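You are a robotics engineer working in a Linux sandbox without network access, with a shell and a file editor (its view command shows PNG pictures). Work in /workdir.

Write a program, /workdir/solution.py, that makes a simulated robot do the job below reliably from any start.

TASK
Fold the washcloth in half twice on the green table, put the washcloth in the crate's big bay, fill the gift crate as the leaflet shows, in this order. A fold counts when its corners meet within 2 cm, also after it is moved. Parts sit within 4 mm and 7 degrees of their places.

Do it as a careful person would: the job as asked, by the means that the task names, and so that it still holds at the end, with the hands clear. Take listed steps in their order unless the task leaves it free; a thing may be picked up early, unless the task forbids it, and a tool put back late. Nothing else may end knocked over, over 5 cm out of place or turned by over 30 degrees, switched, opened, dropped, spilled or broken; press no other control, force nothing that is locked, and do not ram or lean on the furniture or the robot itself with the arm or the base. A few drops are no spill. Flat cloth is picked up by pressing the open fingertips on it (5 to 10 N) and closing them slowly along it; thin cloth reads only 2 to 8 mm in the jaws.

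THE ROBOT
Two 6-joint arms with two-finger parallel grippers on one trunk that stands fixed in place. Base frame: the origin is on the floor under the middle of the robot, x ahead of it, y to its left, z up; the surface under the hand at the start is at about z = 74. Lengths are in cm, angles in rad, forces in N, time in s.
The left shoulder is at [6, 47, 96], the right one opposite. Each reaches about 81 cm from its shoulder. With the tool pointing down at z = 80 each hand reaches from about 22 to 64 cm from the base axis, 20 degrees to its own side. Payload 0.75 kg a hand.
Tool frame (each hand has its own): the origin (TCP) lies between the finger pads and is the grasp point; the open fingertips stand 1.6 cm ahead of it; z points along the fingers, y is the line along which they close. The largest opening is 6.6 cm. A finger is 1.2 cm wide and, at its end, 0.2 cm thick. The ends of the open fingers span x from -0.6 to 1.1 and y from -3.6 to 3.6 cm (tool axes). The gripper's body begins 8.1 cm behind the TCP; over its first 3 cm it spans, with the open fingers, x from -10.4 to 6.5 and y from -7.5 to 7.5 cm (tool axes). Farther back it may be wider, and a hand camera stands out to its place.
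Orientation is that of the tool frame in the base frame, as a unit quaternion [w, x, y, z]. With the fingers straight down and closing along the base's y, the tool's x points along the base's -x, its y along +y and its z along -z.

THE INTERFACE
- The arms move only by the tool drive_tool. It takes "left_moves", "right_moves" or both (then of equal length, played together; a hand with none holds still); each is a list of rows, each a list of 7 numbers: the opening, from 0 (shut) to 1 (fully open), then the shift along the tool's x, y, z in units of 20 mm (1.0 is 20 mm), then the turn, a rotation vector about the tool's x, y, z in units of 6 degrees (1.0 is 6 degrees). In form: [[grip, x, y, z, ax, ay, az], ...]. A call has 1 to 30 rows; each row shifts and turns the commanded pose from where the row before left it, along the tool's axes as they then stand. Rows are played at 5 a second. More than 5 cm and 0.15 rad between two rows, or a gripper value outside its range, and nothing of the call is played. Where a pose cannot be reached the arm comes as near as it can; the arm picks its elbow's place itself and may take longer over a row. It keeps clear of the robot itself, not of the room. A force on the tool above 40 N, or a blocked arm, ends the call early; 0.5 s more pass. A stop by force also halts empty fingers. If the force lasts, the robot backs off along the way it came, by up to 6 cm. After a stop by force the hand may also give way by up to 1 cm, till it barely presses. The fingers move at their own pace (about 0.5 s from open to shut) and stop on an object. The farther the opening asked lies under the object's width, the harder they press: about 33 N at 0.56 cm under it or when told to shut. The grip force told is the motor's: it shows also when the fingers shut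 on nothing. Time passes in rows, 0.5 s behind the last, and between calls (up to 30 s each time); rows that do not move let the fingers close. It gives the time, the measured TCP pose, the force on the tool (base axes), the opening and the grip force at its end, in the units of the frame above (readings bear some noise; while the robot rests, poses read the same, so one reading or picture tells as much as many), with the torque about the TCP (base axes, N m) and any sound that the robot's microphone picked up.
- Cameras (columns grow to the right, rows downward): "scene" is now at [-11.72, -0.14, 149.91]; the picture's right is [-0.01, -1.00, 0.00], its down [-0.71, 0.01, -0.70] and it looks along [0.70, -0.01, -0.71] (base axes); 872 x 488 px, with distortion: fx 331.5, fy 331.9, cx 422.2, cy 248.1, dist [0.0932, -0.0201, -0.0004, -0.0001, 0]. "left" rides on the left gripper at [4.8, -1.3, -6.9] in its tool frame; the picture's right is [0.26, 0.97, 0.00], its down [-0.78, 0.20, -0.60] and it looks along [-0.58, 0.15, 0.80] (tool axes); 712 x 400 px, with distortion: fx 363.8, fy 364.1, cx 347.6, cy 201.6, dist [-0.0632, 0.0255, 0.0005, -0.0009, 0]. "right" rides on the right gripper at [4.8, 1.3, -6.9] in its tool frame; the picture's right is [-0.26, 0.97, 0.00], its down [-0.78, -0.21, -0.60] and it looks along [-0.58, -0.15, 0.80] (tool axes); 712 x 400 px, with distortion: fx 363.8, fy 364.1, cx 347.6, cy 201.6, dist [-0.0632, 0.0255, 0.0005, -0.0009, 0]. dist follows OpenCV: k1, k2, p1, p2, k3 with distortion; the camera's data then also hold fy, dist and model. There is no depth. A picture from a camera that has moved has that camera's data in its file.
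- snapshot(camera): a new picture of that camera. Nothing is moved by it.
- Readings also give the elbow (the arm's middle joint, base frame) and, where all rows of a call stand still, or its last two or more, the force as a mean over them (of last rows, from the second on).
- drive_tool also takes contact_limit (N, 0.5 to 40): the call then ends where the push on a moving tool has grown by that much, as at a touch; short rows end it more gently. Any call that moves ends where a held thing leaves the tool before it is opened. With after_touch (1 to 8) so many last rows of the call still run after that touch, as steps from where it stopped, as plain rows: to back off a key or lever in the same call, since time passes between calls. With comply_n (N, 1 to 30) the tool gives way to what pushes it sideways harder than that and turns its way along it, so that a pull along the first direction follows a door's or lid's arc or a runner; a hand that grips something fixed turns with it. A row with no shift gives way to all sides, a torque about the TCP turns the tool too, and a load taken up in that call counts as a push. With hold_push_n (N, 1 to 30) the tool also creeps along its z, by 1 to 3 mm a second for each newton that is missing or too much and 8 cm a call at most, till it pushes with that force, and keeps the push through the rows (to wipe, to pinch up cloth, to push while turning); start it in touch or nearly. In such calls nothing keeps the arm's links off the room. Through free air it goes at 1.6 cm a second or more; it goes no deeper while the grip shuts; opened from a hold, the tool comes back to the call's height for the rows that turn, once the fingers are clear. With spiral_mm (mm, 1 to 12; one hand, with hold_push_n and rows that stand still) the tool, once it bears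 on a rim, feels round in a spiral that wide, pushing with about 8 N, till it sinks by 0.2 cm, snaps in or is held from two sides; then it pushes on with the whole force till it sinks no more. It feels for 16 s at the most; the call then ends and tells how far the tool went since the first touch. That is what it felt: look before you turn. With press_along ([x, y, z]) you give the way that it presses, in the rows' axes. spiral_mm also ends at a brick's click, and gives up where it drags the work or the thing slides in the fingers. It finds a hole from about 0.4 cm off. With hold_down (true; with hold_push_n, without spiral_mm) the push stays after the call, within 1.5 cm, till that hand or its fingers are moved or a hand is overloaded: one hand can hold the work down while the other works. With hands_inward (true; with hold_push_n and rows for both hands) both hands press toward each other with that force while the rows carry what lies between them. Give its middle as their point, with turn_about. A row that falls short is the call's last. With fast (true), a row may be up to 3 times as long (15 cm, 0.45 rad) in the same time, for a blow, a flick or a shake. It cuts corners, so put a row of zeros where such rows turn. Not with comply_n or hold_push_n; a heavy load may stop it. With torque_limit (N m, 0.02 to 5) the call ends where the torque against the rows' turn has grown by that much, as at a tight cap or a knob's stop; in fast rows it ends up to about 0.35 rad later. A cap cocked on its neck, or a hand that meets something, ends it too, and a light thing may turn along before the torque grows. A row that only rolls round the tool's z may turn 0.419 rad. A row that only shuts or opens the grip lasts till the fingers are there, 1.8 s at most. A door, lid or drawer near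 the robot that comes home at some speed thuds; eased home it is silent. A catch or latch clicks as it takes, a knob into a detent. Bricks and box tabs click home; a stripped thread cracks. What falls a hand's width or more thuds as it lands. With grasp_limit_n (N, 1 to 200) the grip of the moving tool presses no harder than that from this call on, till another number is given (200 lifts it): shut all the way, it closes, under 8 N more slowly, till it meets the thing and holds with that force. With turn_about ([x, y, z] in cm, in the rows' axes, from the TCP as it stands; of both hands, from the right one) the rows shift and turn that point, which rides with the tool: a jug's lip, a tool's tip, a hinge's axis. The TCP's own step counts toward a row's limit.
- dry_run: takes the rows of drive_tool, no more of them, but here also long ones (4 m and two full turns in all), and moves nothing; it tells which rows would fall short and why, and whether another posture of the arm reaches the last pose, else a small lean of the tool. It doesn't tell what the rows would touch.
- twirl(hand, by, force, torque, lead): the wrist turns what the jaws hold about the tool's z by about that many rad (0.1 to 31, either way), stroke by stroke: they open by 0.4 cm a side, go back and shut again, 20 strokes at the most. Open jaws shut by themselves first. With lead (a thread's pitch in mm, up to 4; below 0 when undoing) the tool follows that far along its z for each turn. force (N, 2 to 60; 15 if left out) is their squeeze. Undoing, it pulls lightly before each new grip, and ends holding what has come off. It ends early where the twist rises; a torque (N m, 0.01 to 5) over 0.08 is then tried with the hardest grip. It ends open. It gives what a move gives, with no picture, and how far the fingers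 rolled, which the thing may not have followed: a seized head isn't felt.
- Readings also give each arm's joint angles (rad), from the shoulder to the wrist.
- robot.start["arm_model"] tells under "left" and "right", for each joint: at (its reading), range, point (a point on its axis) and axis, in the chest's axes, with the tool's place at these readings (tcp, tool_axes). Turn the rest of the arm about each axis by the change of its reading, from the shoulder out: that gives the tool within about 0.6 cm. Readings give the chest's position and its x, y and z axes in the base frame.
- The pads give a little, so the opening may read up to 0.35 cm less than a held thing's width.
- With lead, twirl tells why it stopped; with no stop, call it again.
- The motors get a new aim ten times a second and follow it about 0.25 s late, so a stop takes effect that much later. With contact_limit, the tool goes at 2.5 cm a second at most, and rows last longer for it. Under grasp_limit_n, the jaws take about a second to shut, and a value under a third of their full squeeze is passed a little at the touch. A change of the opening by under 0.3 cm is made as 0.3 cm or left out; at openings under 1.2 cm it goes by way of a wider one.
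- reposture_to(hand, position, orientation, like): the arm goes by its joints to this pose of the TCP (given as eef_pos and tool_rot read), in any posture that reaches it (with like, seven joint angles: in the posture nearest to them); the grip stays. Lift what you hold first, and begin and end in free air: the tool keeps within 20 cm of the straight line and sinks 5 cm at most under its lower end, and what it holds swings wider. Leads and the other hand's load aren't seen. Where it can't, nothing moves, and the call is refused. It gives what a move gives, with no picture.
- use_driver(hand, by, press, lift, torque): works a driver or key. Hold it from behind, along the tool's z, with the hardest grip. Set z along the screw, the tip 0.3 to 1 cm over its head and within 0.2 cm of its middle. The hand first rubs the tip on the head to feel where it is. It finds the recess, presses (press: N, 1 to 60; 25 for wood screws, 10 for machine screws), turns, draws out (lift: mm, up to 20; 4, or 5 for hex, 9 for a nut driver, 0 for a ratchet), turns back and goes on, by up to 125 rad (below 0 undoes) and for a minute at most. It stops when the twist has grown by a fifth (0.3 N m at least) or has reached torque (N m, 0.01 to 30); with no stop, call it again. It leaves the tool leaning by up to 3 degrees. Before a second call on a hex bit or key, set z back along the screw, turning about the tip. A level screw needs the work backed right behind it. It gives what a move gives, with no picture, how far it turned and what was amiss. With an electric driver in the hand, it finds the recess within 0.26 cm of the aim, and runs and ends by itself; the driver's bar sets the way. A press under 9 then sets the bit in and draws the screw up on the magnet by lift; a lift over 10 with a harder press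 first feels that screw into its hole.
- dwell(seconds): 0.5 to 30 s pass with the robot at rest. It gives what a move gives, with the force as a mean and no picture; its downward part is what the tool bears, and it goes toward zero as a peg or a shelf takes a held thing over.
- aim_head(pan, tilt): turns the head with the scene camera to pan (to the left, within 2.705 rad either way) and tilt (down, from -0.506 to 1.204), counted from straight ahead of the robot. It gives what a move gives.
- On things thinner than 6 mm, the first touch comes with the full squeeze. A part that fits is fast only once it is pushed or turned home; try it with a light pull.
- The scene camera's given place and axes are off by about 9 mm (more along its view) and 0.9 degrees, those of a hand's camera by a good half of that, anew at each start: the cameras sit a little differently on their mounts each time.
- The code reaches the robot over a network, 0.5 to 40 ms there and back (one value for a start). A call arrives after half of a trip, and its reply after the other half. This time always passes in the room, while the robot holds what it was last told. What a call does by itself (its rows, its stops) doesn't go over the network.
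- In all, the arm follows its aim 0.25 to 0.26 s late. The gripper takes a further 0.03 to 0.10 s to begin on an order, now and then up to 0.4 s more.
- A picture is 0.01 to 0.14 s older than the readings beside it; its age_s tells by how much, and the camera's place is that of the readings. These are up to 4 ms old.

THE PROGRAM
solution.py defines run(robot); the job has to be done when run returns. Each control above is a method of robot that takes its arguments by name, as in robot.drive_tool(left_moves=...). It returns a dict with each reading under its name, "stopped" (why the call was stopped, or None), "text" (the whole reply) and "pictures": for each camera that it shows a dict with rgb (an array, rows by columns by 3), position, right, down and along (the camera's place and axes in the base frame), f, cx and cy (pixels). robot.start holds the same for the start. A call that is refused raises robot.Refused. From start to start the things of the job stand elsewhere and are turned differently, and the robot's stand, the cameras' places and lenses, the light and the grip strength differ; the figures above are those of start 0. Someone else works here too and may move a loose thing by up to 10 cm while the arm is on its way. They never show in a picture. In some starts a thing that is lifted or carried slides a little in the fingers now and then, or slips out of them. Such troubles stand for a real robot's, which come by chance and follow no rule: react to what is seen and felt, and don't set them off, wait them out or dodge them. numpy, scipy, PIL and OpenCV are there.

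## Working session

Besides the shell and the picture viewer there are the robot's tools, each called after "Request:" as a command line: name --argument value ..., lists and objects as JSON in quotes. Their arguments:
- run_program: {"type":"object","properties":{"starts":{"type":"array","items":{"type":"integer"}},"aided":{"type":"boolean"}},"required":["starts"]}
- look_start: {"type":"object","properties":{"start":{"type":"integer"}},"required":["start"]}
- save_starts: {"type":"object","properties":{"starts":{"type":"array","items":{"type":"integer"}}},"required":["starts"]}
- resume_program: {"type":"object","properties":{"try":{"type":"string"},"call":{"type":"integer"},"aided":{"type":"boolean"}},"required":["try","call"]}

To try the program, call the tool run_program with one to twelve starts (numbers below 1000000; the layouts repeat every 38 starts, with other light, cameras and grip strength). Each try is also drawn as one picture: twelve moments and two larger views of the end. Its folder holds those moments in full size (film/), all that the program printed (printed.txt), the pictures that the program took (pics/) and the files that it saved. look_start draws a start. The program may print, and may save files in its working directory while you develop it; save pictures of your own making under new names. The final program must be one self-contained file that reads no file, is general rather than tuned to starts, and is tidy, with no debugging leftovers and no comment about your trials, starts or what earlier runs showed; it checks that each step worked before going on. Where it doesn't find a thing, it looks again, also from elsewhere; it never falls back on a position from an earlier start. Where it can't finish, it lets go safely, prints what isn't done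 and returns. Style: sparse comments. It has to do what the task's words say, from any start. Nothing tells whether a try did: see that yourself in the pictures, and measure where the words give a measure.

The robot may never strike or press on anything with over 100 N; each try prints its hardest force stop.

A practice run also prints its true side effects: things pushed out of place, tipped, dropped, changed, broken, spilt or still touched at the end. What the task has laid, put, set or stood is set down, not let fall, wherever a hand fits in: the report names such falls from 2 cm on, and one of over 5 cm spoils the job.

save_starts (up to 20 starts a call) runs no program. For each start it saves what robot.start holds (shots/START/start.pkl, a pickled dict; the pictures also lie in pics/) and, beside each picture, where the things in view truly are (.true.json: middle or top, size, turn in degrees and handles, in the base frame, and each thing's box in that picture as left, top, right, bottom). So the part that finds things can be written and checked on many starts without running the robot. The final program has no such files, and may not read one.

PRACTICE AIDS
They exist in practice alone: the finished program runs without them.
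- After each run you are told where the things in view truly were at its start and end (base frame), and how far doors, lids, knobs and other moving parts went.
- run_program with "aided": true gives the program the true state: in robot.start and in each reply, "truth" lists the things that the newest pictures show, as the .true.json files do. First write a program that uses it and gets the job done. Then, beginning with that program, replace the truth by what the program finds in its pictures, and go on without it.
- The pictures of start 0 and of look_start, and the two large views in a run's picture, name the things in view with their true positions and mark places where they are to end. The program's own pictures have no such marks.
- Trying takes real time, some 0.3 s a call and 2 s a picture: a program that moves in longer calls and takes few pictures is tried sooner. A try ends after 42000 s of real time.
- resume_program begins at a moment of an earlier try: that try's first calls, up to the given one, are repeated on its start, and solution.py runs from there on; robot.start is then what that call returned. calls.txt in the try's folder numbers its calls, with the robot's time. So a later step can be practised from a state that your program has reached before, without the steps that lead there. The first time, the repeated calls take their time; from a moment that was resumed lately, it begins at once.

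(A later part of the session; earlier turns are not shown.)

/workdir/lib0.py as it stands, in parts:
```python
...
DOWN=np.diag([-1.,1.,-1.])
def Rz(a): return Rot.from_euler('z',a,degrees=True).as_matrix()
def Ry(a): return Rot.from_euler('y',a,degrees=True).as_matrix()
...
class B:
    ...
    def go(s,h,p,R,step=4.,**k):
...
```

Request:
run_program --starts '[0]' --aided true

```text
start 0: the program ran to its end; ended at 12 s after 15 calls; force stops 0; side effects: none; picture: runs/004_start0/film.png
truly, at the start (base frame, cm): washcloth middle [48.6, 6.9, 74.4], its own corners [[33.4, 21.1, 74.3], [34.1, -8.1, 74.3], [63.3, -7.2, 74.4], [63.1, 21.8, 74.3]], 98% lying open; green table top [65.5, -3.0, 74.0], turned -90.0 degrees; crate's big bay top [38.3, -23.3, 74.6], turned -90.0 degrees; long divider middle [42.2, 31.2, 76.5], turned -108.0 degrees; short divider middle [38.9, 35.6, 76.5], turned -108.0 degrees; short divider middle [34.6, 37.0, 76.5], turned -108.0 degrees; gift card middle [33.6, 26.4, 77.2], turned -108.0 degrees; bath oil bottle middle [68.2, -17.7, 78.9], turned -158.0 degrees; bath foam bottle middle [60.2, -37.6, 78.9], turned 52.0 degrees; bath salt jar middle [54.5, -25.8, 77.7], turned -105.0 degrees; body scrub jar middle [79.8, -38.2, 77.7], turned 30.0 degrees; body butter jar middle [56.4, -52.3, 77.2], turned 41.0 degrees; clay mask jar middle [55.2, -18.2, 77.2], turned -180.0 degrees; lane divider middle [61.0, -80.5, 76.9], turned -90.0 degrees; lane divider middle [61.0, -85.5, 76.9], turned -90.0 degrees; divider rack middle [37.9, 32.6, 74.7], turned -108.0 degrees
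truly, at the end (base frame, cm): washcloth middle [48.6, 6.9, 74.4], its own corners [[33.4, 21.1, 74.3], [34.1, -8.1, 74.3], [63.3, -7.2, 74.4], [63.1, 21.8, 74.3]], 98% lying open; green table top [65.5, -3.0, 74.0], turned -90.0 degrees; crate's big bay top [38.3, -23.3, 74.6], turned -90.0 degrees; long divider middle [42.2, 31.2, 76.5], turned -108.0 degrees; short divider middle [38.9, 35.6, 76.5], turned -108.0 degrees; short divider middle [34.6, 37.0, 76.5], turned -108.0 degrees; gift card middle [33.6, 26.4, 77.2], turned -108.0 degrees; bath oil bottle middle [68.2, -17.7, 78.9], turned -158.0 degrees; bath foam bottle middle [60.2, -37.6, 78.9], turned 52.0 degrees; bath salt jar middle [54.5, -25.8, 77.7], turned -105.0 degrees; body scrub jar middle [79.8, -38.2, 77.7], turned 30.0 degrees; body butter jar middle [56.4, -52.3, 77.2], turned 41.0 degrees; clay mask jar middle [55.2, -18.2, 77.2], turned -180.0 degrees; gift crate middle [38.0, -30.0, 76.6], turned -90.0 degrees; divider rack middle [37.9, 32.6, 74.7], turned -108.0 degrees
['Refused', 'start']
go left [ 40.  12. 100.] err [0.05 0.19 0.73] [-0.46 -0.11  0.34] None [-1.0, 2.5, 0.4] []
time: 1.4
left_eef_pos: [40.05, 12.19, 100.73]
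left_tool_rot: [0.001, -0.003, 1.0, -0.004]
left_wrist_force: [-1.0, 2.5, 0.4]
left_torque: [0.15, 0.06, -0.01]
left_grip_width: 6.6
left_grip_force: 0.1
left_joint angles: [0.794, 0.456, 0.0, 1.101, 0.003, 1.578, 0.799]
left_elbow: [18.99, 33.8, 120.28]
right_eef_pos: [28.77, -74.99, 97.1]
right_tool_rot: [-0.011, 0.002, 1.0, 0.011]
right_wrist_force: [-1.1, 1.2, -1.1]
right_torque: [-0.13, -0.05, 0.0]
right_grip_width: 6.6
right_grip_force: 0.1
right_joint angles: [-0.887, 0.066, 0.0, 1.791, -0.002, 1.316, -0.883]
right_elbow: [10.99, -53.1, 125.49]
left joints allow a turn about the tool's z of: [3.84, -2.269]
chest position: [0.01, -0.01, 96.01]
chest axes: [[1.0, 0.0, 0.0], [0.0, 1.0, 0.0], [0.0, 0.0, 1.0]]
head pan, tilt: [-0.016, 0.796]
dict_keys(['stopped', 'text', 'time', 'left_eef_pos', 'left_tool_rot', 'left_wrist_force', 'left_torque', 'left_grip_width', 'left_grip_force', 'left_joint angles', 'left_elbow', 'right_eef_pos', 'right_tool_rot', 'right_wrist_force', 'right_torque', 'right_grip_width', 'right_grip_force', 'right_joint angles', 'right_elbow', "left joints allow a turn about the tool's z of", 'chest position', 'chest axes', 'head pan, tilt', 'truth', 'pictures'])
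taken
dict_keys(['stopped', 'text', 'taken', 'truth', 'pictures'])
go left [45. 12. 98.] err [ 0.13 -0.08 -0.77] [0.4  1.17 0.25] None [4.2, -4.8, 0.4] []
go left [54. 10. 92.] err [-0.34  0.09 -0.15] [-0.08  0.74  0.22] None [-3.9, 3.3, 0.9] []
go left [ 40.  35. 105.] err [ 0.32 -0.09 -0.55] [-0.23  1.15  0.23] None [0.5, 0.6, -2.6] []
go right [ 32. -33.  95.] err [-0.49 -0.75 -0.18] [-1.15  0.23  0.  ] None [-2.2, -2.0, -1.0] []
go right [ 36. -40.  85.] err [-0.06 -0.42  0.55] [-0.69 -0.46 -0.23] None [0.4, 0.4, 2.0] []
go right [ 50. -35. 100.] err [-0.28 -0.14 -0.36] [-1.03  0.23  0.  ] None [-5.3, -1.6, -1.3] []
```

```bash
cd /workdir; ls runs/004_start0 runs/004_start0/*/; cat runs/004_start0/calls.txt | cut -c1-200
```

```text
runs/004_start0:
calls.txt
film
film.png
pics
printed.txt
solution.py

runs/004_start0/film/:
00_0s.png
01_0s.png
02_6s.png
03_6s.png
04_6s.png
05_6s.png
06_6s.png
07_12s.png
08_12s.png
09_12s.png
10_12s.png
11_12s.png

runs/004_start0/pics/:
000_left.json
000_left.png
000_right.json
000_right.png
000_scene.json
000_scene.png
002_left.json
002_left.png
004_left.json
004_left.png
006_left.json
006_left.png
009_left.json
009_left.png
010_scene.json
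010_scene.png
012_right.json
012_right.png
014_right.json
014_right.png
017_right.json
017_right.png
1 1.4 s drive_tool
2 1.4 s snapshot
3 2.9 s drive_tool
4 2.9 s snapshot
5 4.0 s drive_tool
6 4.0 s snapshot
7 6.1 s drive_tool
8 6.1 s snapshot
9 6.1 s snapshot
10 8.8 s drive_tool
11 8.8 s snapshot
12 10.2 s drive_tool
13 10.2 s snapshot
14 11.9 s drive_tool
15 11.9 s snapshot
```

View /workdir/runs/004_start0/pics/004_left.png

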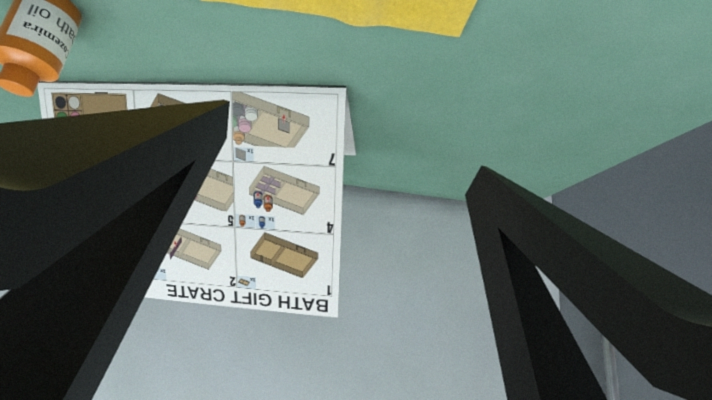

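View /workdir/runs/004_start0/pics/006_left.png

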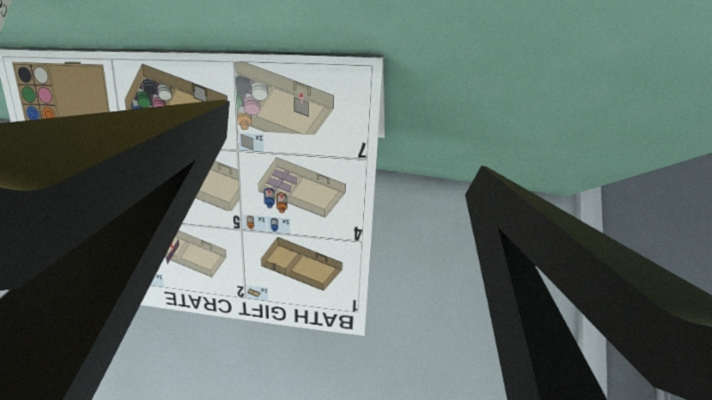

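View /workdir/runs/004_start0/film.png

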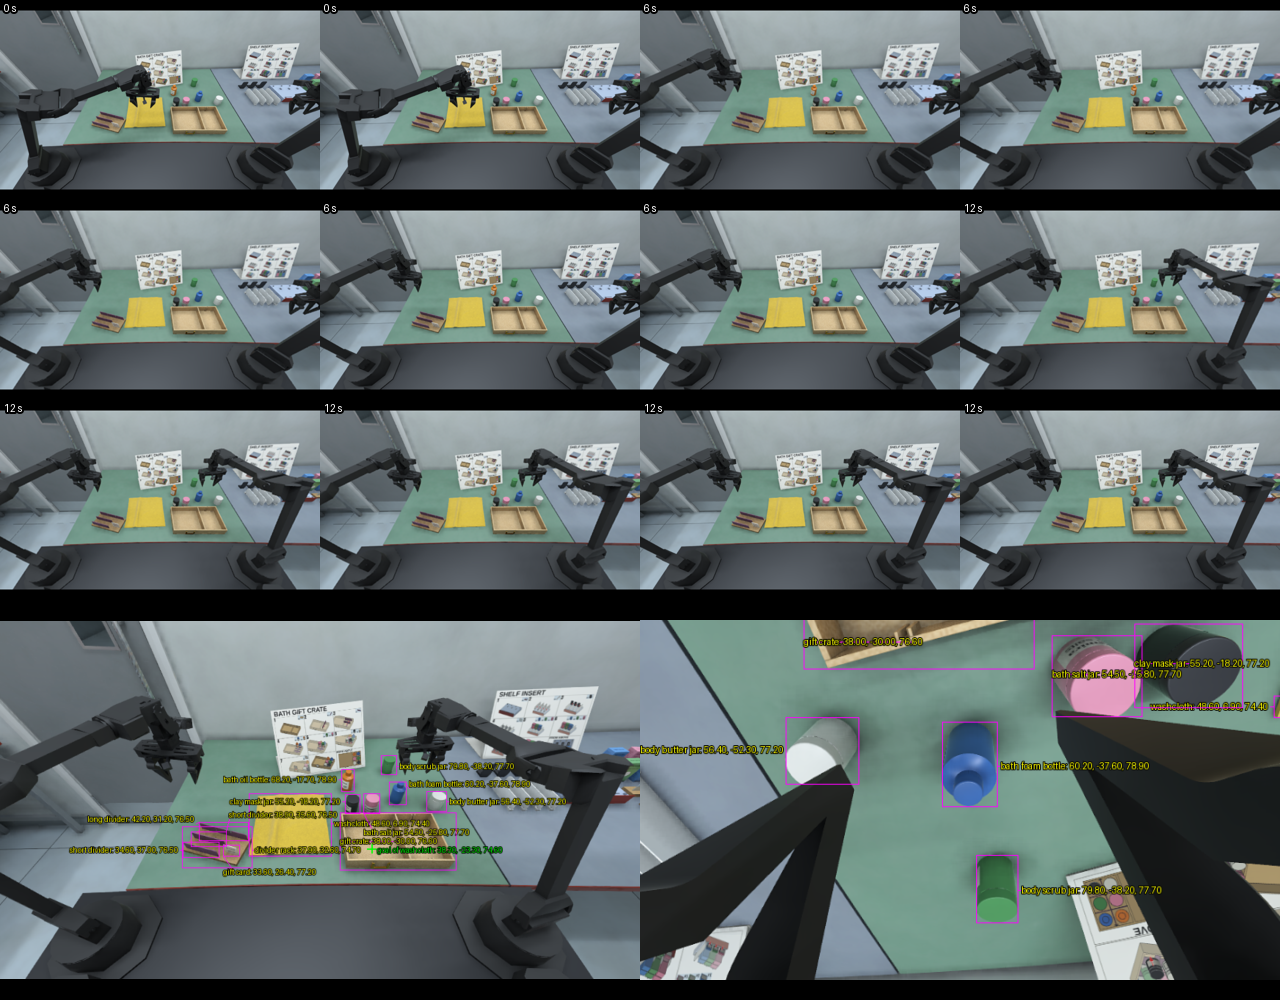

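```bash
cd /workdir; python3 -c "
import cv2,numpy as np
d='runs/004_start0/pics/'
a=[cv2.imread(d+n) for n in ['002_left.png','009_left.png','012_right.png','014_right.png']]
cv2.imwrite('tmp/m.png',np.vstack([np.hstack(a[:2]),np.hstack(a[2:])]))
"
```

```text
(no output)
```

View /workdir/tmp/m.png

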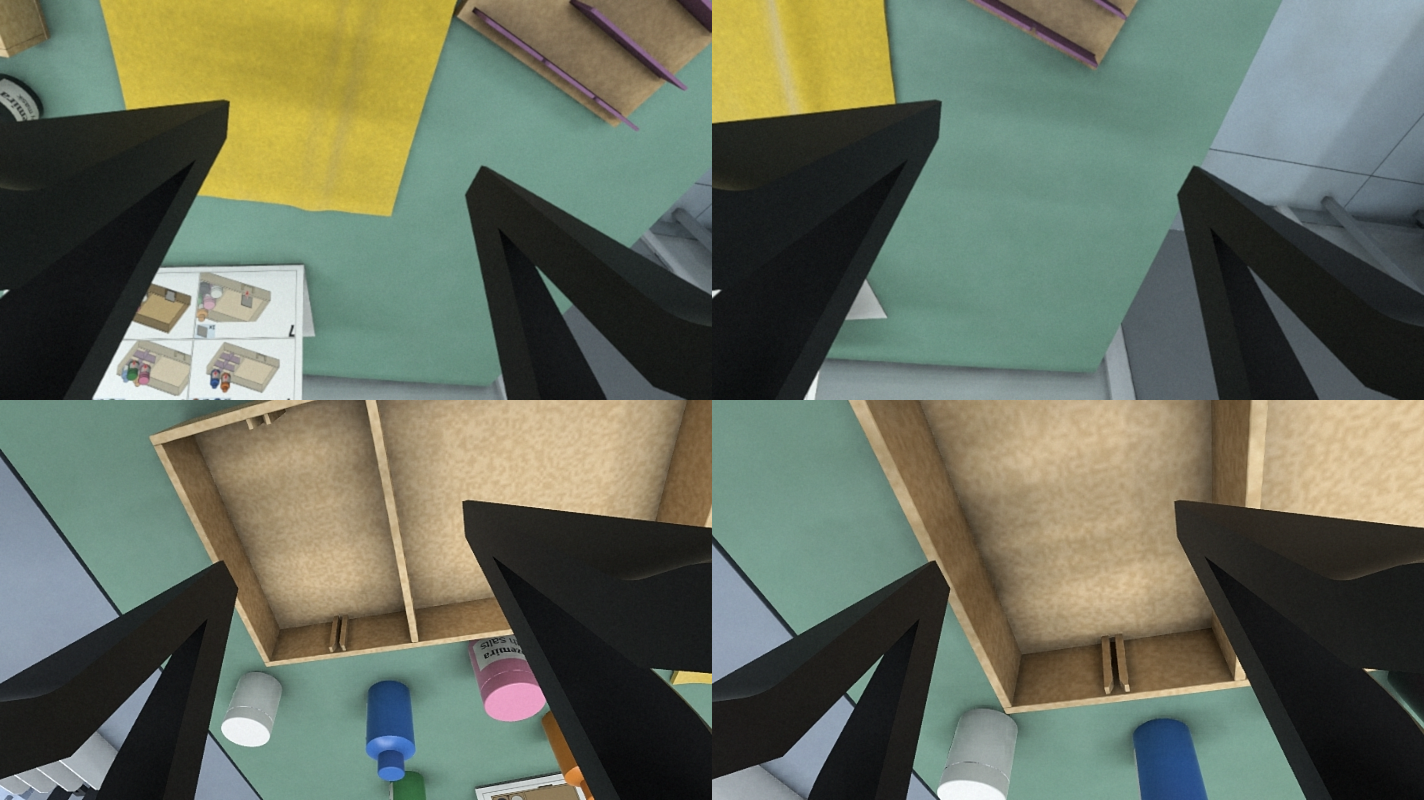

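```bash
cd /workdir; python3 -c "
import json
for s in (17,25):
  for c in ['scene','left','right']:
    for x in json.load(open(f'shots/{s}/pics/000_{c}.true.json'))['things']:
        if 'leaflet' in x['name'] or x['name']=='gift crate': print(x)
"
cat >> lib0.py <<'EOF'
CAMP={'left':np.array([4.8,-1.3,-6.9]),'right':np.array([4.8,1.3,-6.9])}
CAMR={'left':np.array([[0.26,0.97,0.0],[-0.78,0.20,-0.60],[-0.58,0.15,0.80]]).T,'right':np.array([[-0.26,0.97,0.0],[-0.78,-0.21,-0.60],[-0.58,-0.15,0.80]]).T}
def lookpose(h,target,R,dist,uv=(0,0)):
    d=R@CAMR[h]@np.array([uv[0],uv[1],1.]); d/=np.linalg.norm(d)
    return np.array(target)-d*dist-R@CAMP[h]
EOF
cat lib0.py > solution.py; cat >> solution.py <<'EOF'
def run(robot):
    b=B(robot)
    R=Ry(-40)@DOWN
    b.go('left',[40,10,100],R)
    for z,x in((94.5,71.5),(87,69.5),(79.5,67.5)):
        for y in (22,10,-2):
            RR=Rz(-12)@(R if z>80 else Ry(-25)@DOWN)
            b.go('left',lookpose('left',[x,y,z],RR,17,(0,-0.05)),RR)
            robot.snapshot(camera='left')
    b.go('left',[40,10,100],R)
    b.go('left',[40,30,100],DOWN)
    for dy in (0,):
        RR=Rz(-25)@Ry(-15)@DOWN
        b.go('left',lookpose('left',[42,39,77],RR,25,(0,-0.2)),RR)
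        robot.snapshot(camera='left')
        b.go('left',[40,30,100],DOWN)
        RR=Rz(-115)@DOWN
        b.go('left',lookpose('left',[42,39,77],RR,22,(0,-0.1)),RR)
        robot.snapshot(camera='left')
        b.go('left',[40,30,100],RR)
        RR=Rz(-205)@DOWN
        b.go('left',lookpose('left',[42,39,77],RR,22,(0,-0.1)),RR)
        robot.snapshot(camera='left')
    b.go('right',[35,-30,100],DOWN)
    RR=Rz(90)@DOWN
    b.go('right',lookpose('right',[28,-24,77],RR,16,(0,-0.1)),RR)
    robot.snapshot(camera='right')
    b.go('right',[35,-30,100],RR)
    RR=Rz(170)@DOWN
    b.go('right',[35,-30,100],RR)
    b.go('right',lookpose('right',[28,-24,77],RR,16,(0,-0.1)),RR)
    robot.snapshot(camera='right')
    b.go('right',lookpose('right',[28,-40,77],RR,16,(0,-0.1)),RR)
    robot.snapshot(camera='right')
EOF
```

```text
{'name': 'gift leaflet', 'centre': [72.9, 10.2, 87.3], 'size': [42.0, 19.3, 26.5], 'yaw': -91.0, 'tilt': 0, 'foot_top_z': [74.0, 100.5], 'box': [245, 82, 417, 209]}
{'name': 'gift leaflet', 'centre': [72.9, 10.2, 87.3], 'size': [42.0, 19.3, 26.5], 'yaw': -91.0, 'tilt': 0, 'foot_top_z': [74.0, 100.5], 'box': [68, 230, 461, 410]}
{'name': 'gift leaflet', 'centre': [72.9, 10.2, 87.3], 'size': [42.0, 19.3, 26.5], 'yaw': -91.0, 'tilt': 0, 'foot_top_z': [74.0, 100.5]}
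{'name': 'gift crate', 'centre': [38.0, -40.0, 76.6], 'size': [34.2, 21.0, 5.2], 'yaw': -90.0, 'tilt': 0, 'foot_top_z': [74.0, 79.2], 'box': [496, 246, 698, 351]}
{'name': 'gift leaflet', 'centre': [76.8, 0.3, 87.3], 'size': [42.0, 19.3, 26.5], 'yaw': -96.0, 'tilt': 0, 'foot_top_z': [74.0, 100.5], 'box': [304, 103, 475, 225]}
{'name': 'gift crate', 'centre': [38.0, -40.0, 76.6], 'size': [34.2, 21.0, 5.2], 'yaw': -90.0, 'tilt': 0, 'foot_top_z': [74.0, 79.2], 'box': [-21, -4, 21, 101]}
{'name': 'gift leaflet', 'centre': [76.8, 0.3, 87.3], 'size': [42.0, 19.3, 26.5], 'yaw': -96.0, 'tilt': 0, 'foot_top_z': [74.0, 100.5], 'box': [68, 246, 403, 411]}
{'name': 'gift crate', 'centre': [38.0, -40.0, 76.6], 'size': [34.2, 21.0, 5.2], 'yaw': -90.0, 'tilt': 0, 'foot_top_z': [74.0, 79.2], 'box': [53, -7, 464, 186]}
{'name': 'gift leaflet', 'centre': [76.8, 0.3, 87.3], 'size': [42.0, 19.3, 26.5], 'yaw': -96.0, 'tilt': 0, 'foot_top_z': [74.0, 100.5], 'box': [464, 224, 714, 410]}
```

Request:
run_program --starts '[17]' --aided true

```text
start 17: the program ran to its end; ended at 43 s after 38 calls; force stops 0; side effects: none; picture: runs/005_start17/film.png
truly, at the start (base frame, cm): washcloth middle [40.4, 3.9, 74.4], its own corners [[25.5, 18.6, 74.3], [25.5, -10.8, 74.3], [54.8, -10.5, 74.4], [55.3, 18.4, 74.3]], 99% lying open; green table top [65.5, -3.0, 74.0], turned -90.0 degrees; crate's big bay top [38.3, -23.3, 74.6], turned -90.0 degrees; long divider middle [46.3, 37.1, 76.5], turned -115.0 degrees; short divider middle [43.5, 41.9, 76.5], turned -115.0 degrees; short divider middle [39.5, 43.8, 76.5], turned -115.0 degrees; gift card middle [37.1, 33.4, 77.2], turned -115.0 degrees; bath oil bottle middle [71.6, -49.0, 78.9], turned 128.0 degrees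; bath foam bottle middle [59.5, -47.2, 78.9], turned 89.0 degrees; bath salt jar middle [69.1, -34.9, 77.7], turned -129.0 degrees; body scrub jar middle [54.9, -54.2, 77.7], turned -99.0 degrees; body butter jar middle [56.3, -23.1, 77.2], turned -170.0 degrees; clay mask jar middle [69.3, -21.6, 77.2], turned -15.0 degrees; divider rack middle [42.2, 39.0, 74.7], turned -115.0 degrees; gift leaflet middle [72.9, 10.2, 87.3], turned -91.0 degrees; lane divider middle [61.0, -80.5, 76.9], turned -90.0 degrees
truly, at the end (base frame, cm): washcloth middle [40.4, 3.9, 74.4], its own corners [[25.5, 18.6, 74.3], [25.5, -10.8, 74.3], [54.8, -10.5, 74.4], [55.3, 18.4, 74.3]], 99% lying open; green table top [65.5, -3.0, 74.0], turned -90.0 degrees; crate's big bay top [38.3, -23.3, 74.6], turned -90.0 degrees; long divider middle [46.3, 37.1, 76.5], turned -115.0 degrees; short divider middle [43.5, 41.9, 76.5], turned -115.0 degrees; short divider middle [39.5, 43.8, 76.5], turned -115.0 degrees; gift card middle [37.1, 33.4, 77.2], turned -115.0 degrees; bath oil bottle middle [71.6, -49.0, 78.9], turned 128.0 degrees; bath foam bottle middle [59.5, -47.2, 78.9], turned 89.0 degrees; bath salt jar middle [69.1, -34.9, 77.7], turned -129.0 degrees; body scrub jar middle [54.9, -54.2, 77.7], turned -99.0 degrees; body butter jar middle [56.3, -23.1, 77.2], turned -170.0 degrees; clay mask jar middle [69.3, -21.6, 77.2], turned -15.0 degrees; gift crate middle [38.0, -30.0, 76.6], turned -90.0 degrees; divider rack middle [42.2, 39.0, 74.7], turned -115.0 degrees; gift leaflet middle [72.9, 10.2, 87.3], turned -91.0 degrees
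go left [ 40.  10. 100.] err [-0.06 -0.01 -0.68] [0.31 0.74 0.48] None [2.0, -4.2, -0.5] []
go left [63.46 22.61 97.19] err [-0.03  0.46 -0.08] [-0.29  0.06  0.41] None [-4.2, 1.8, -0.7] []
go left [63.46 10.61 97.19] err [-0.18  0.06 -0.  ] [-0.39  0.4  -0.26] None [-5.6, 4.7, -1.5] []
go left [63.46 -1.39 97.19] err [-0.18  8.36  0.23] [-0.48 -0.06 -0.14] None [-3.2, 1.5, -0.4] []
go left [61.46 22.61 89.69] err [ 0.05  8.51 -1.22] [-0.25  1.52  0.37] None [5.3, -1.5, -1.7] []
go left [61.46 10.61 89.69] err [-0.34  8.34  0.15] [-0.68  0.47 -0.11] None [-4.4, 2.0, 0.3] []
go left [61.46 -1.39 89.69] err [-0.17  8.61  0.19] [-0.29  0.28 -0.21] None [-4.7, 4.8, 0.6] []
go left [60.41 22.41 84.17] err [-0.34  8.57 -1.26] [-0.27  1.48  0.15] None [6.7, -1.7, -1.9] []
go left [60.41 10.41 84.17] err [-0.35  7.87 -0.19] [-0.72  0.33 -0.52] None [-3.7, 2.4, 1.0] []
go left [60.41 -1.59 84.17] err [-0.18  8.33 -0.22] [-0.52  0.31 -0.35] None [-6.5, 5.0, -0.6] []
go left [ 40.  10. 100.] err [-0.11  8.32 -0.66] [-0.08  0.38  0.22] None [3.3, -3.8, -0.9] []
go left [ 40.  30. 100.] err [0.   8.69 0.03] [-0.57 -0.34  0.11] None [-2.8, 1.4, -2.4] []
go left [32.83 41.73 90.69] err [ 0.12  8.5  -0.28] [-0.9   0.48 -0.18] None [2.6, 0.7, -0.5] []
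go left [ 40.  30. 100.] err [-0.29  8.69 -0.26] [-1.03  0.11 -0.11] None [-1.9, 0.6, -0.7] []
go left [43.22 45.27 88.94] err [-0.3   8.07 -0.07] [-1.27  0.28  0.41] None [-2.6, -1.1, 0.5] []
go left [ 40.  30. 100.] err [-0.25  8.89 -0.65] [-0.58  1.13 -0.  ] None [0.7, -0.7, -2.2] []
go left [48.27 37.78 88.94] err [-2.81  6.1   3.03] [-0.55  0.71 26.03] None [-3.8, 0.8, 0.4] []
go right [ 35. -30. 100.] err [-0.41 -0.07 -0.38] [-1.03  0.34  0.11] None [-3.6, -2.2, -1.5] []
go right [ 27.24 -27.2   83.8 ] err [ 0.21 -0.23 -0.32] [-1.13 -0.32 -0.4 ] None [0.1, 0.3, 1.1] []
go right [ 35. -30. 100.] err [-0.08 -0.14 -1.19] [-1.86  0.73  0.  ] None [0.2, 1.0, -2.0] []
go right [ 35. -30. 100.] err [-0.05 -0.15 -0.94] [-1.79  0.62 -0.55] None [0.3, 0.1, -1.3] []
go right [ 31.02 -25.3   83.8 ] err [ 0.08 -0.3  -0.06] [-0.96 -0.49  0.02] None [0.3, 0.9, 1.4] []
go right [ 31.02 -41.3   83.8 ] err [-0.15 -0.29 -0.4 ] [-1.    0.43  0.02] None [2.7, 0.5, -1.5] []
```

```bash
cd /workdir; ls runs/005_start17/pics/*.png; python3 -c "
import cv2,numpy as np,glob
f=sorted(glob.glob('runs/005_start17/pics/*.png'))[3:]
a=[cv2.rotate(cv2.imread(n),cv2.ROTATE_180) for n in f]
cv2.imwrite('tmp/m.png',np.vstack([np.hstack([a[i*3+1],a[i*3+2]]) for i in range(3)]))
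cv2.imwrite('tmp/m2.png',np.vstack([np.hstack([a[9+i],a[12+i]]) for i in range(3)]))
"
```

```text
runs/005_start17/pics/000_left.png
runs/005_start17/pics/000_right.png
runs/005_start17/pics/000_scene.png
runs/005_start17/pics/003_left.png
runs/005_start17/pics/006_left.png
runs/005_start17/pics/008_left.png
runs/005_start17/pics/010_left.png
runs/005_start17/pics/012_left.png
runs/005_start17/pics/015_left.png
runs/005_start17/pics/017_left.png
runs/005_start17/pics/019_left.png
runs/005_start17/pics/021_left.png
runs/005_start17/pics/026_left.png
runs/005_start17/pics/030_left.png
runs/005_start17/pics/033_left.png
runs/005_start17/pics/037_right.png
runs/005_start17/pics/042_right.png
runs/005_start17/pics/044_right.png
```

View /workdir/tmp/m.png

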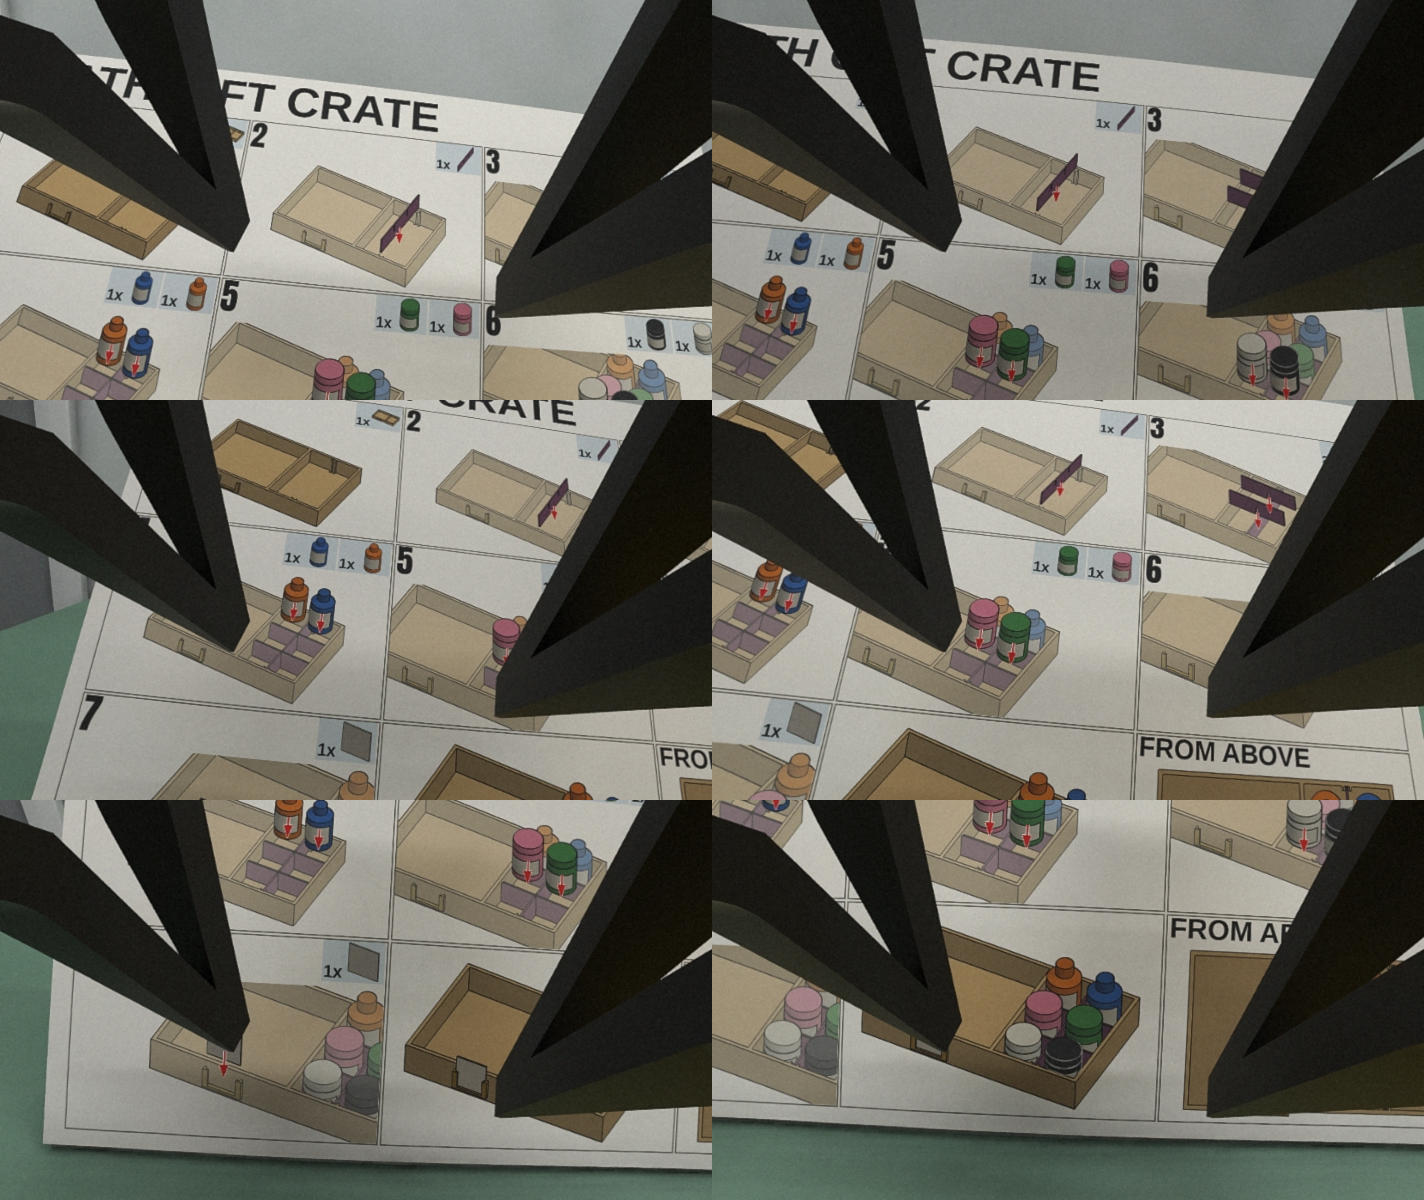

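View /workdir/tmp/m2.png

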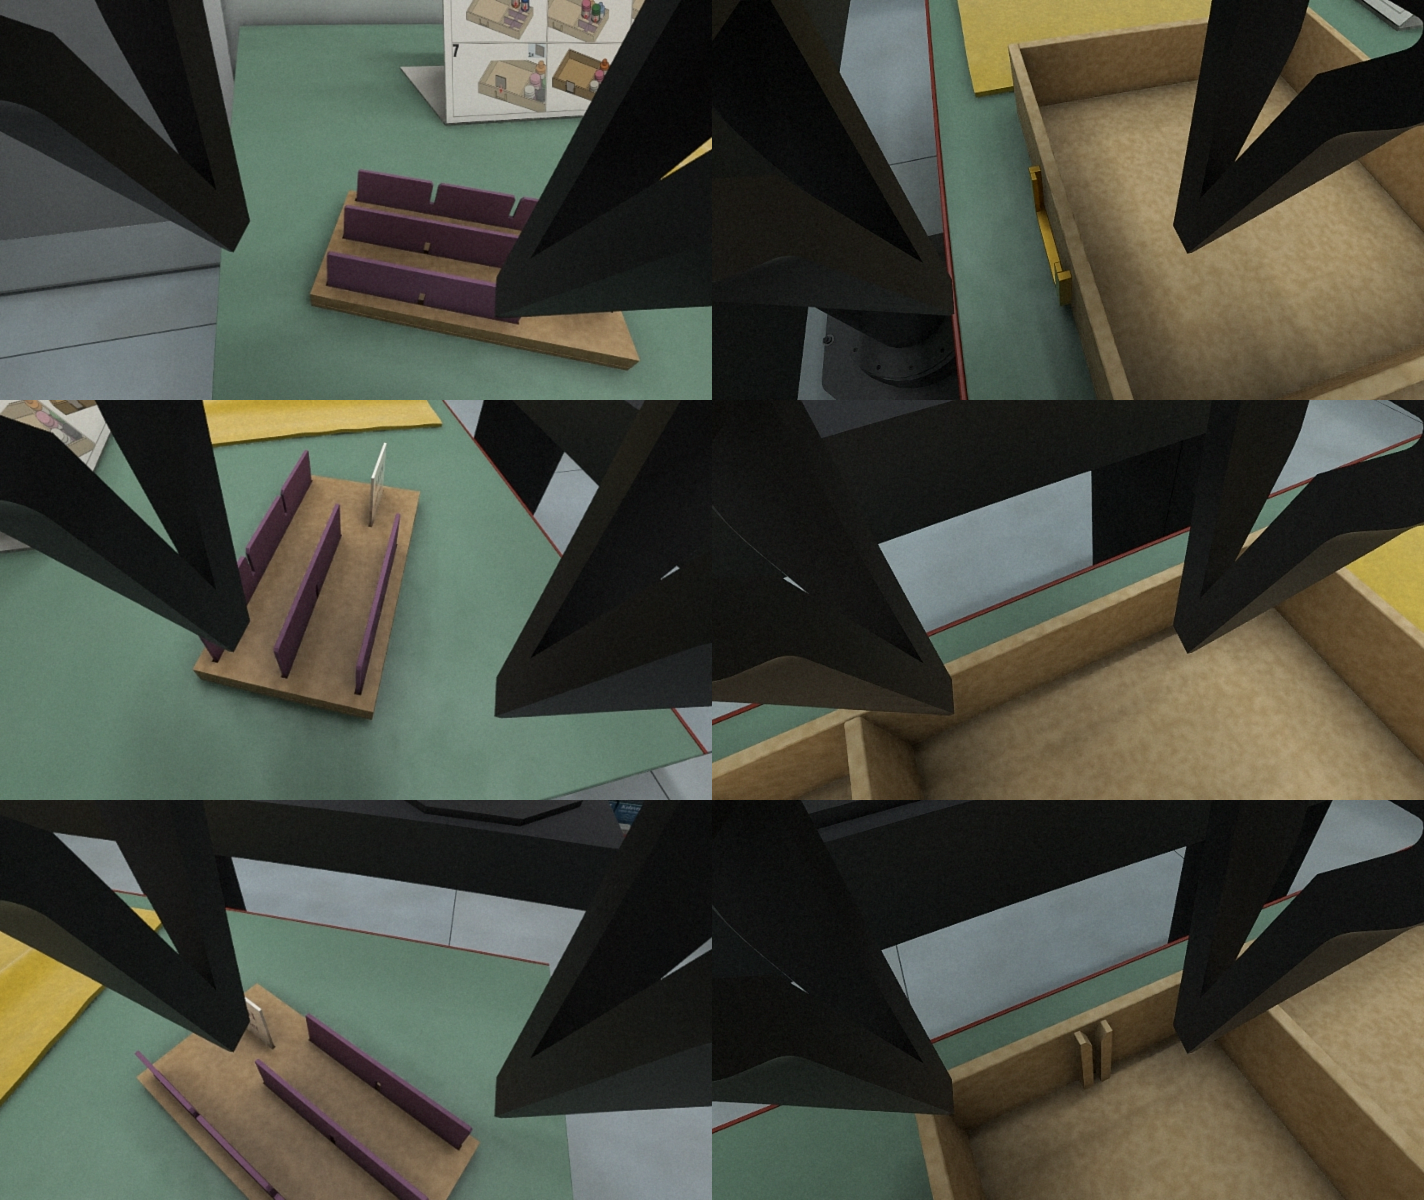

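```bash
cd /workdir
python3 - <<'EOF'
import cv2,numpy as np,pickle
tiles=[]
for s in range(40):
    d=pickle.load(open(f'shots/{s}/start.pkl','rb'))
    p=d['pictures']['scene']; im=cv2.cvtColor(p['rgb'],cv2.COLOR_RGB2BGR)
    import json
    t=[x for x in json.load(open(f'shots/{s}/pics/000_scene.true.json'))['things'] if x['name']=='green table'][0]
    P=np.array([t['top'][0]+3,t['top'][1]-1,79.])-p['position']
    u=int(p['cx']+p['f']*P@p['right']/(P@p['along'])); v=int(p['cy']+p['f']*P@p['down']/(P@p['along']))
    im=cv2.copyMakeBorder(im,50,50,50,50,0)
    tiles.append(cv2.resize(im[v+50-28:v+50+22,u+50-30:u+50+30],None,fx=3.4,fy=3.4,interpolation=cv2.INTER_CUBIC))
cv2.imwrite('tmp/m.png',np.vstack([np.hstack(tiles[i*8:i*8+8]) for i in range(5)]))
EOF
cat lib0.py > solution.py; cat >> solution.py <<'EOF'
def run(robot):
    b=B(robot); log=[]
    def rec(tag):
        log.append((tag,{k:v for k,v in b.last.items() if k not in('pictures','text','truth')},b.cmd['right'][0].copy(),b.cmd['right'][1].copy()))
    print(robot.dry_run(right_moves=[[1,0,0,0,0,0,0]]))
    print(robot.dry_run(right_moves=[[1,-30,0,0,0,0,0]]))
    b.go('right',[38,-38,92],DOWN); rec('a')
    print(robot.dry_run(right_moves=[[1,0,0,0,0,0,0]])['text'])
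    for ax in range(3):
        for d in [1]*10+[-1]*20+[1]*10:
            p=b.cmd['right'][0].copy(); p[ax]+=0.15*d
            b.go('right',p,DOWN); rec(ax)
    for i in range(3):
        b.last=robot.dwell(seconds=2); rec('dwell')
    pickle.dump(log,open('log.pkl','wb'))
EOF
```

```text
(no output)
```

View /workdir/tmp/m.png

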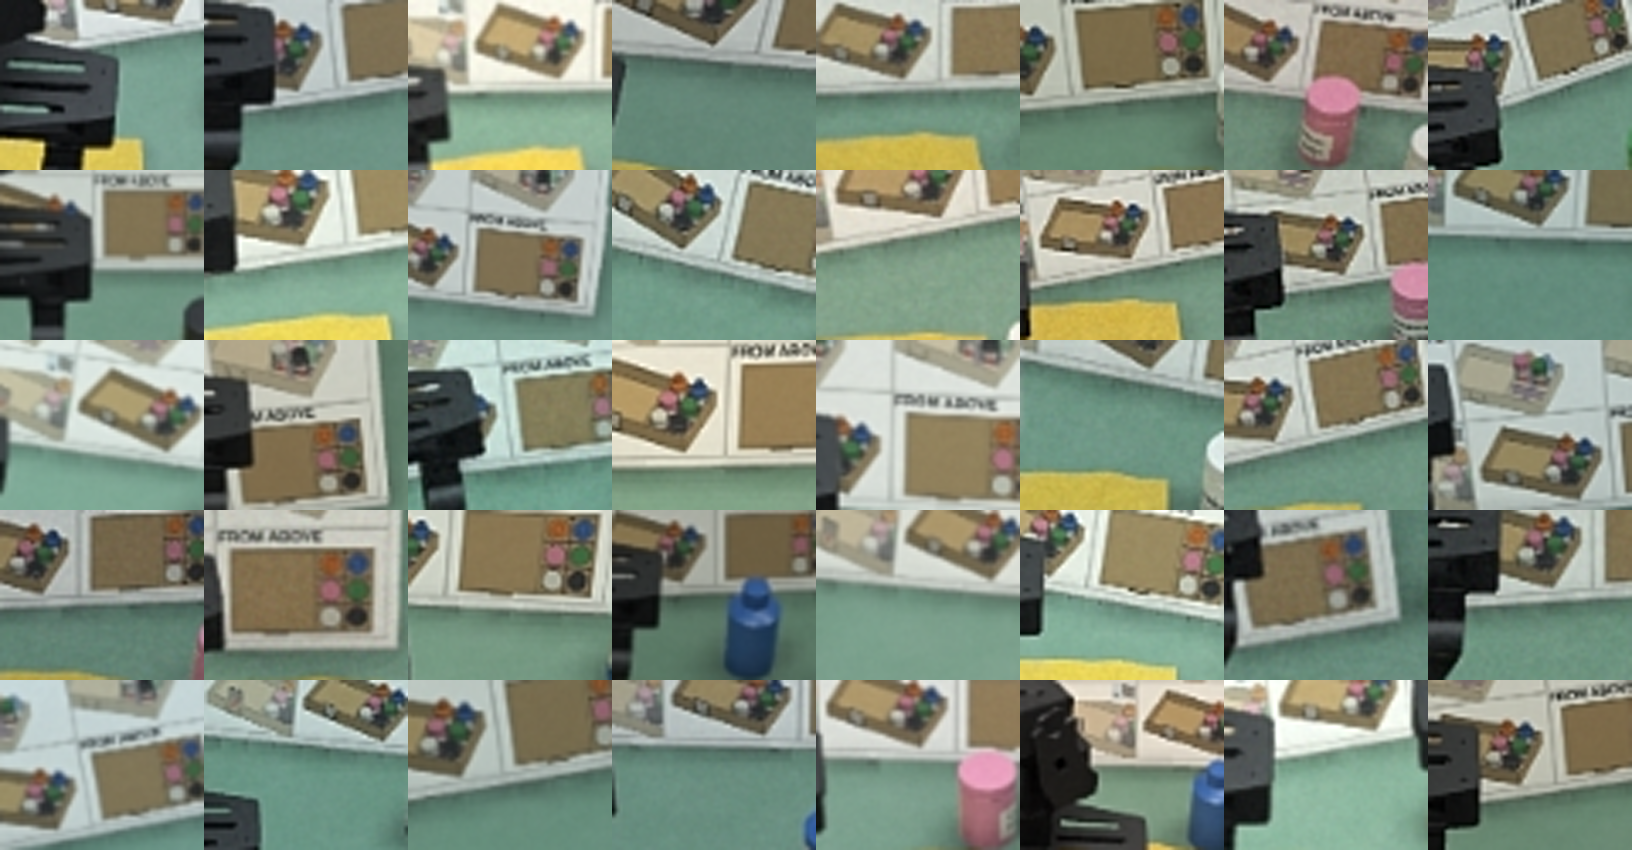

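Request:
run_program --starts '[0]'

```text
start 0: the program ran to its end; ended at 95 s after 127 calls; force stops 0; side effects: none; picture: runs/006_start0/film.png
truly, at the start (base frame, cm): washcloth middle [48.6, 6.9, 74.4], its own corners [[33.4, 21.1, 74.3], [34.1, -8.1, 74.3], [63.3, -7.2, 74.4], [63.1, 21.8, 74.3]], 98% lying open; green table top [65.5, -3.0, 74.0], turned -90.0 degrees; crate's big bay top [38.3, -23.3, 74.6], turned -90.0 degrees; long divider middle [42.2, 31.2, 76.5], turned -108.0 degrees; short divider middle [38.9, 35.6, 76.5], turned -108.0 degrees; short divider middle [34.6, 37.0, 76.5], turned -108.0 degrees; gift card middle [33.6, 26.4, 77.2], turned -108.0 degrees; bath oil bottle middle [68.2, -17.7, 78.9], turned -158.0 degrees; bath foam bottle middle [60.2, -37.6, 78.9], turned 52.0 degrees; bath salt jar middle [54.5, -25.8, 77.7], turned -105.0 degrees; body scrub jar middle [79.8, -38.2, 77.7], turned 30.0 degrees; body butter jar middle [56.4, -52.3, 77.2], turned 41.0 degrees; clay mask jar middle [55.2, -18.2, 77.2], turned -180.0 degrees; lane divider middle [61.0, -80.5, 76.9], turned -90.0 degrees; lane divider middle [61.0, -85.5, 76.9], turned -90.0 degrees; divider rack middle [37.9, 32.6, 74.7], turned -108.0 degrees
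truly, at the end (base frame, cm): washcloth middle [48.6, 6.9, 74.4], its own corners [[33.4, 21.1, 74.3], [34.1, -8.1, 74.3], [63.3, -7.2, 74.4], [63.1, 21.8, 74.3]], 98% lying open; green table top [65.5, -3.0, 74.0], turned -90.0 degrees; crate's big bay top [38.3, -23.3, 74.6], turned -90.0 degrees; long divider middle [42.2, 31.2, 76.5], turned -108.0 degrees; short divider middle [38.9, 35.6, 76.5], turned -108.0 degrees; short divider middle [34.6, 37.0, 76.5], turned -108.0 degrees; gift card middle [33.6, 26.4, 77.2], turned -108.0 degrees; bath oil bottle middle [68.2, -17.7, 78.9], turned -158.0 degrees; bath foam bottle middle [60.2, -37.6, 78.9], turned 52.0 degrees; bath salt jar middle [54.5, -25.8, 77.7], turned -105.0 degrees; body scrub jar middle [79.8, -38.2, 77.7], turned 30.0 degrees; body butter jar middle [56.4, -52.3, 77.2], turned 41.0 degrees; clay mask jar middle [55.2, -18.2, 77.2], turned -180.0 degrees; gift crate middle [38.0, -30.0, 76.6], turned -90.0 degrees; divider rack middle [37.9, 32.6, 74.7], turned -108.0 degrees
[2.6, 1.6, 1.7] []
go right [ 38.  -38.   92.6] err [ 0.07 -0.21 -0.02] [-1.15  0.23  0.11] None [1.7, 1.4, 1.2] []
go right [ 38.   -38.    92.45] err [ 0.09 -0.21 -0.01] [-1.15  0.    0.11] None [1.6, 0.1, 1.6] []
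go right [ 38.  -38.   92.3] err [ 0.12 -0.19  0.04] [-1.03 -0.23  0.11] None [0.5, 0.1, 2.7] []
go right [ 38.   -38.    92.15] err [ 0.04 -0.21  0.09] [-1.03 -0.23  0.11] None [1.7, 0.9, 1.9] []
go right [ 38. -38.  92.] err [ 0.08 -0.2   0.15] [-1.03 -0.34  0.11] None [0.8, 1.3, 1.8] []
go right [ 38.   -38.    91.85] err [ 0.11 -0.21  0.12] [-1.03 -0.34  0.11] None [0.2, -0.1, 1.5] []
go right [ 38.  -38.   91.7] err [ 0.12 -0.18  0.12] [-1.03 -0.34  0.11] None [0.1, 0.7, 1.9] []
go right [ 38.   -38.    91.55] err [ 0.02 -0.22  0.12] [-1.03 -0.23  0.11] None [1.2, 1.0, 1.3] []
go right [ 38.  -38.   91.4] err [-0.06 -0.24  0.13] [-1.03 -0.23  0.11] None [1.6, 0.2, 1.9] []
go right [ 38.   -38.    91.25] err [-0.02 -0.26  0.13] [-1.03 -0.23  0.11] None [-0.7, 0.5, 1.8] []
go right [ 38.  -38.   91.1] err [ 0.05 -0.21  0.11] [-1.03 -0.34  0.11] None [1.3, 0.3, 2.2] []
go right [ 38.   -38.    90.95] err [ 0.06 -0.21  0.19] [-1.03 -0.23  0.11] None [1.4, 0.2, 2.4] []
go right [ 38.  -38.   90.8] err [ 0.09 -0.23  0.13] [-1.03 -0.23  0.11] None [0.8, -0.1, 2.0] []
go right [ 38.   -38.    90.65] err [-0.04 -0.22  0.09] [-1.03 -0.23  0.11] None [0.1, 0.5, 2.1] []
go right [ 38.  -38.   90.5] err [ 0.01 -0.21  0.04] [-1.03 -0.11  0.11] None [-0.9, 1.2, 2.2] []
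go right [ 38.   -38.    90.65] err [ 0.02 -0.21 -0.13] [-1.03 -0.11  0.11] None [-0.5, 0.0, 2.1] []
go right [ 38.  -38.   90.8] err [-0.06 -0.24 -0.29] [-1.15  0.23  0.11] None [-0.6, -0.3, 0.0] []
go right [ 38.   -38.    90.95] err [-0.14 -0.29 -0.43] [-1.15  0.34  0.11] None [-0.3, -0.6, -1.8] []
go right [ 38.  -38.   91.1] err [-0.26 -0.31 -0.57] [-1.26  0.69  0.11] None [-1.9, -0.5, -1.2] []
go right [ 38.   -38.    91.25] err [-0.21 -0.28 -0.63] [-1.26  0.69  0.11] None [-1.3, 0.5, -1.1] []
go right [ 38.  -38.   91.4] err [-0.24 -0.3  -0.76] [-1.26  0.8   0.11] None [-0.4, -0.2, -2.6] []
go right [ 38.   -38.    91.55] err [-0.31 -0.31 -0.87] [-1.26  1.03  0.11] None [0.4, -0.2, -2.8] []
go right [ 38.  -38.   91.7] err [-0.35 -0.31 -0.98] [-1.37  1.15  0.11] None [-0.3, -0.7, -2.7] []
go right [ 38.   -38.    91.85] err [-0.4  -0.35 -1.01] [-1.49  1.26  0.11] None [0.3, 0.4, -2.4] []
go right [ 38. -38.  92.] err [-0.37 -0.34 -1.  ] [-1.49  1.37  0.11] None [0.1, -0.4, -2.8] []
```

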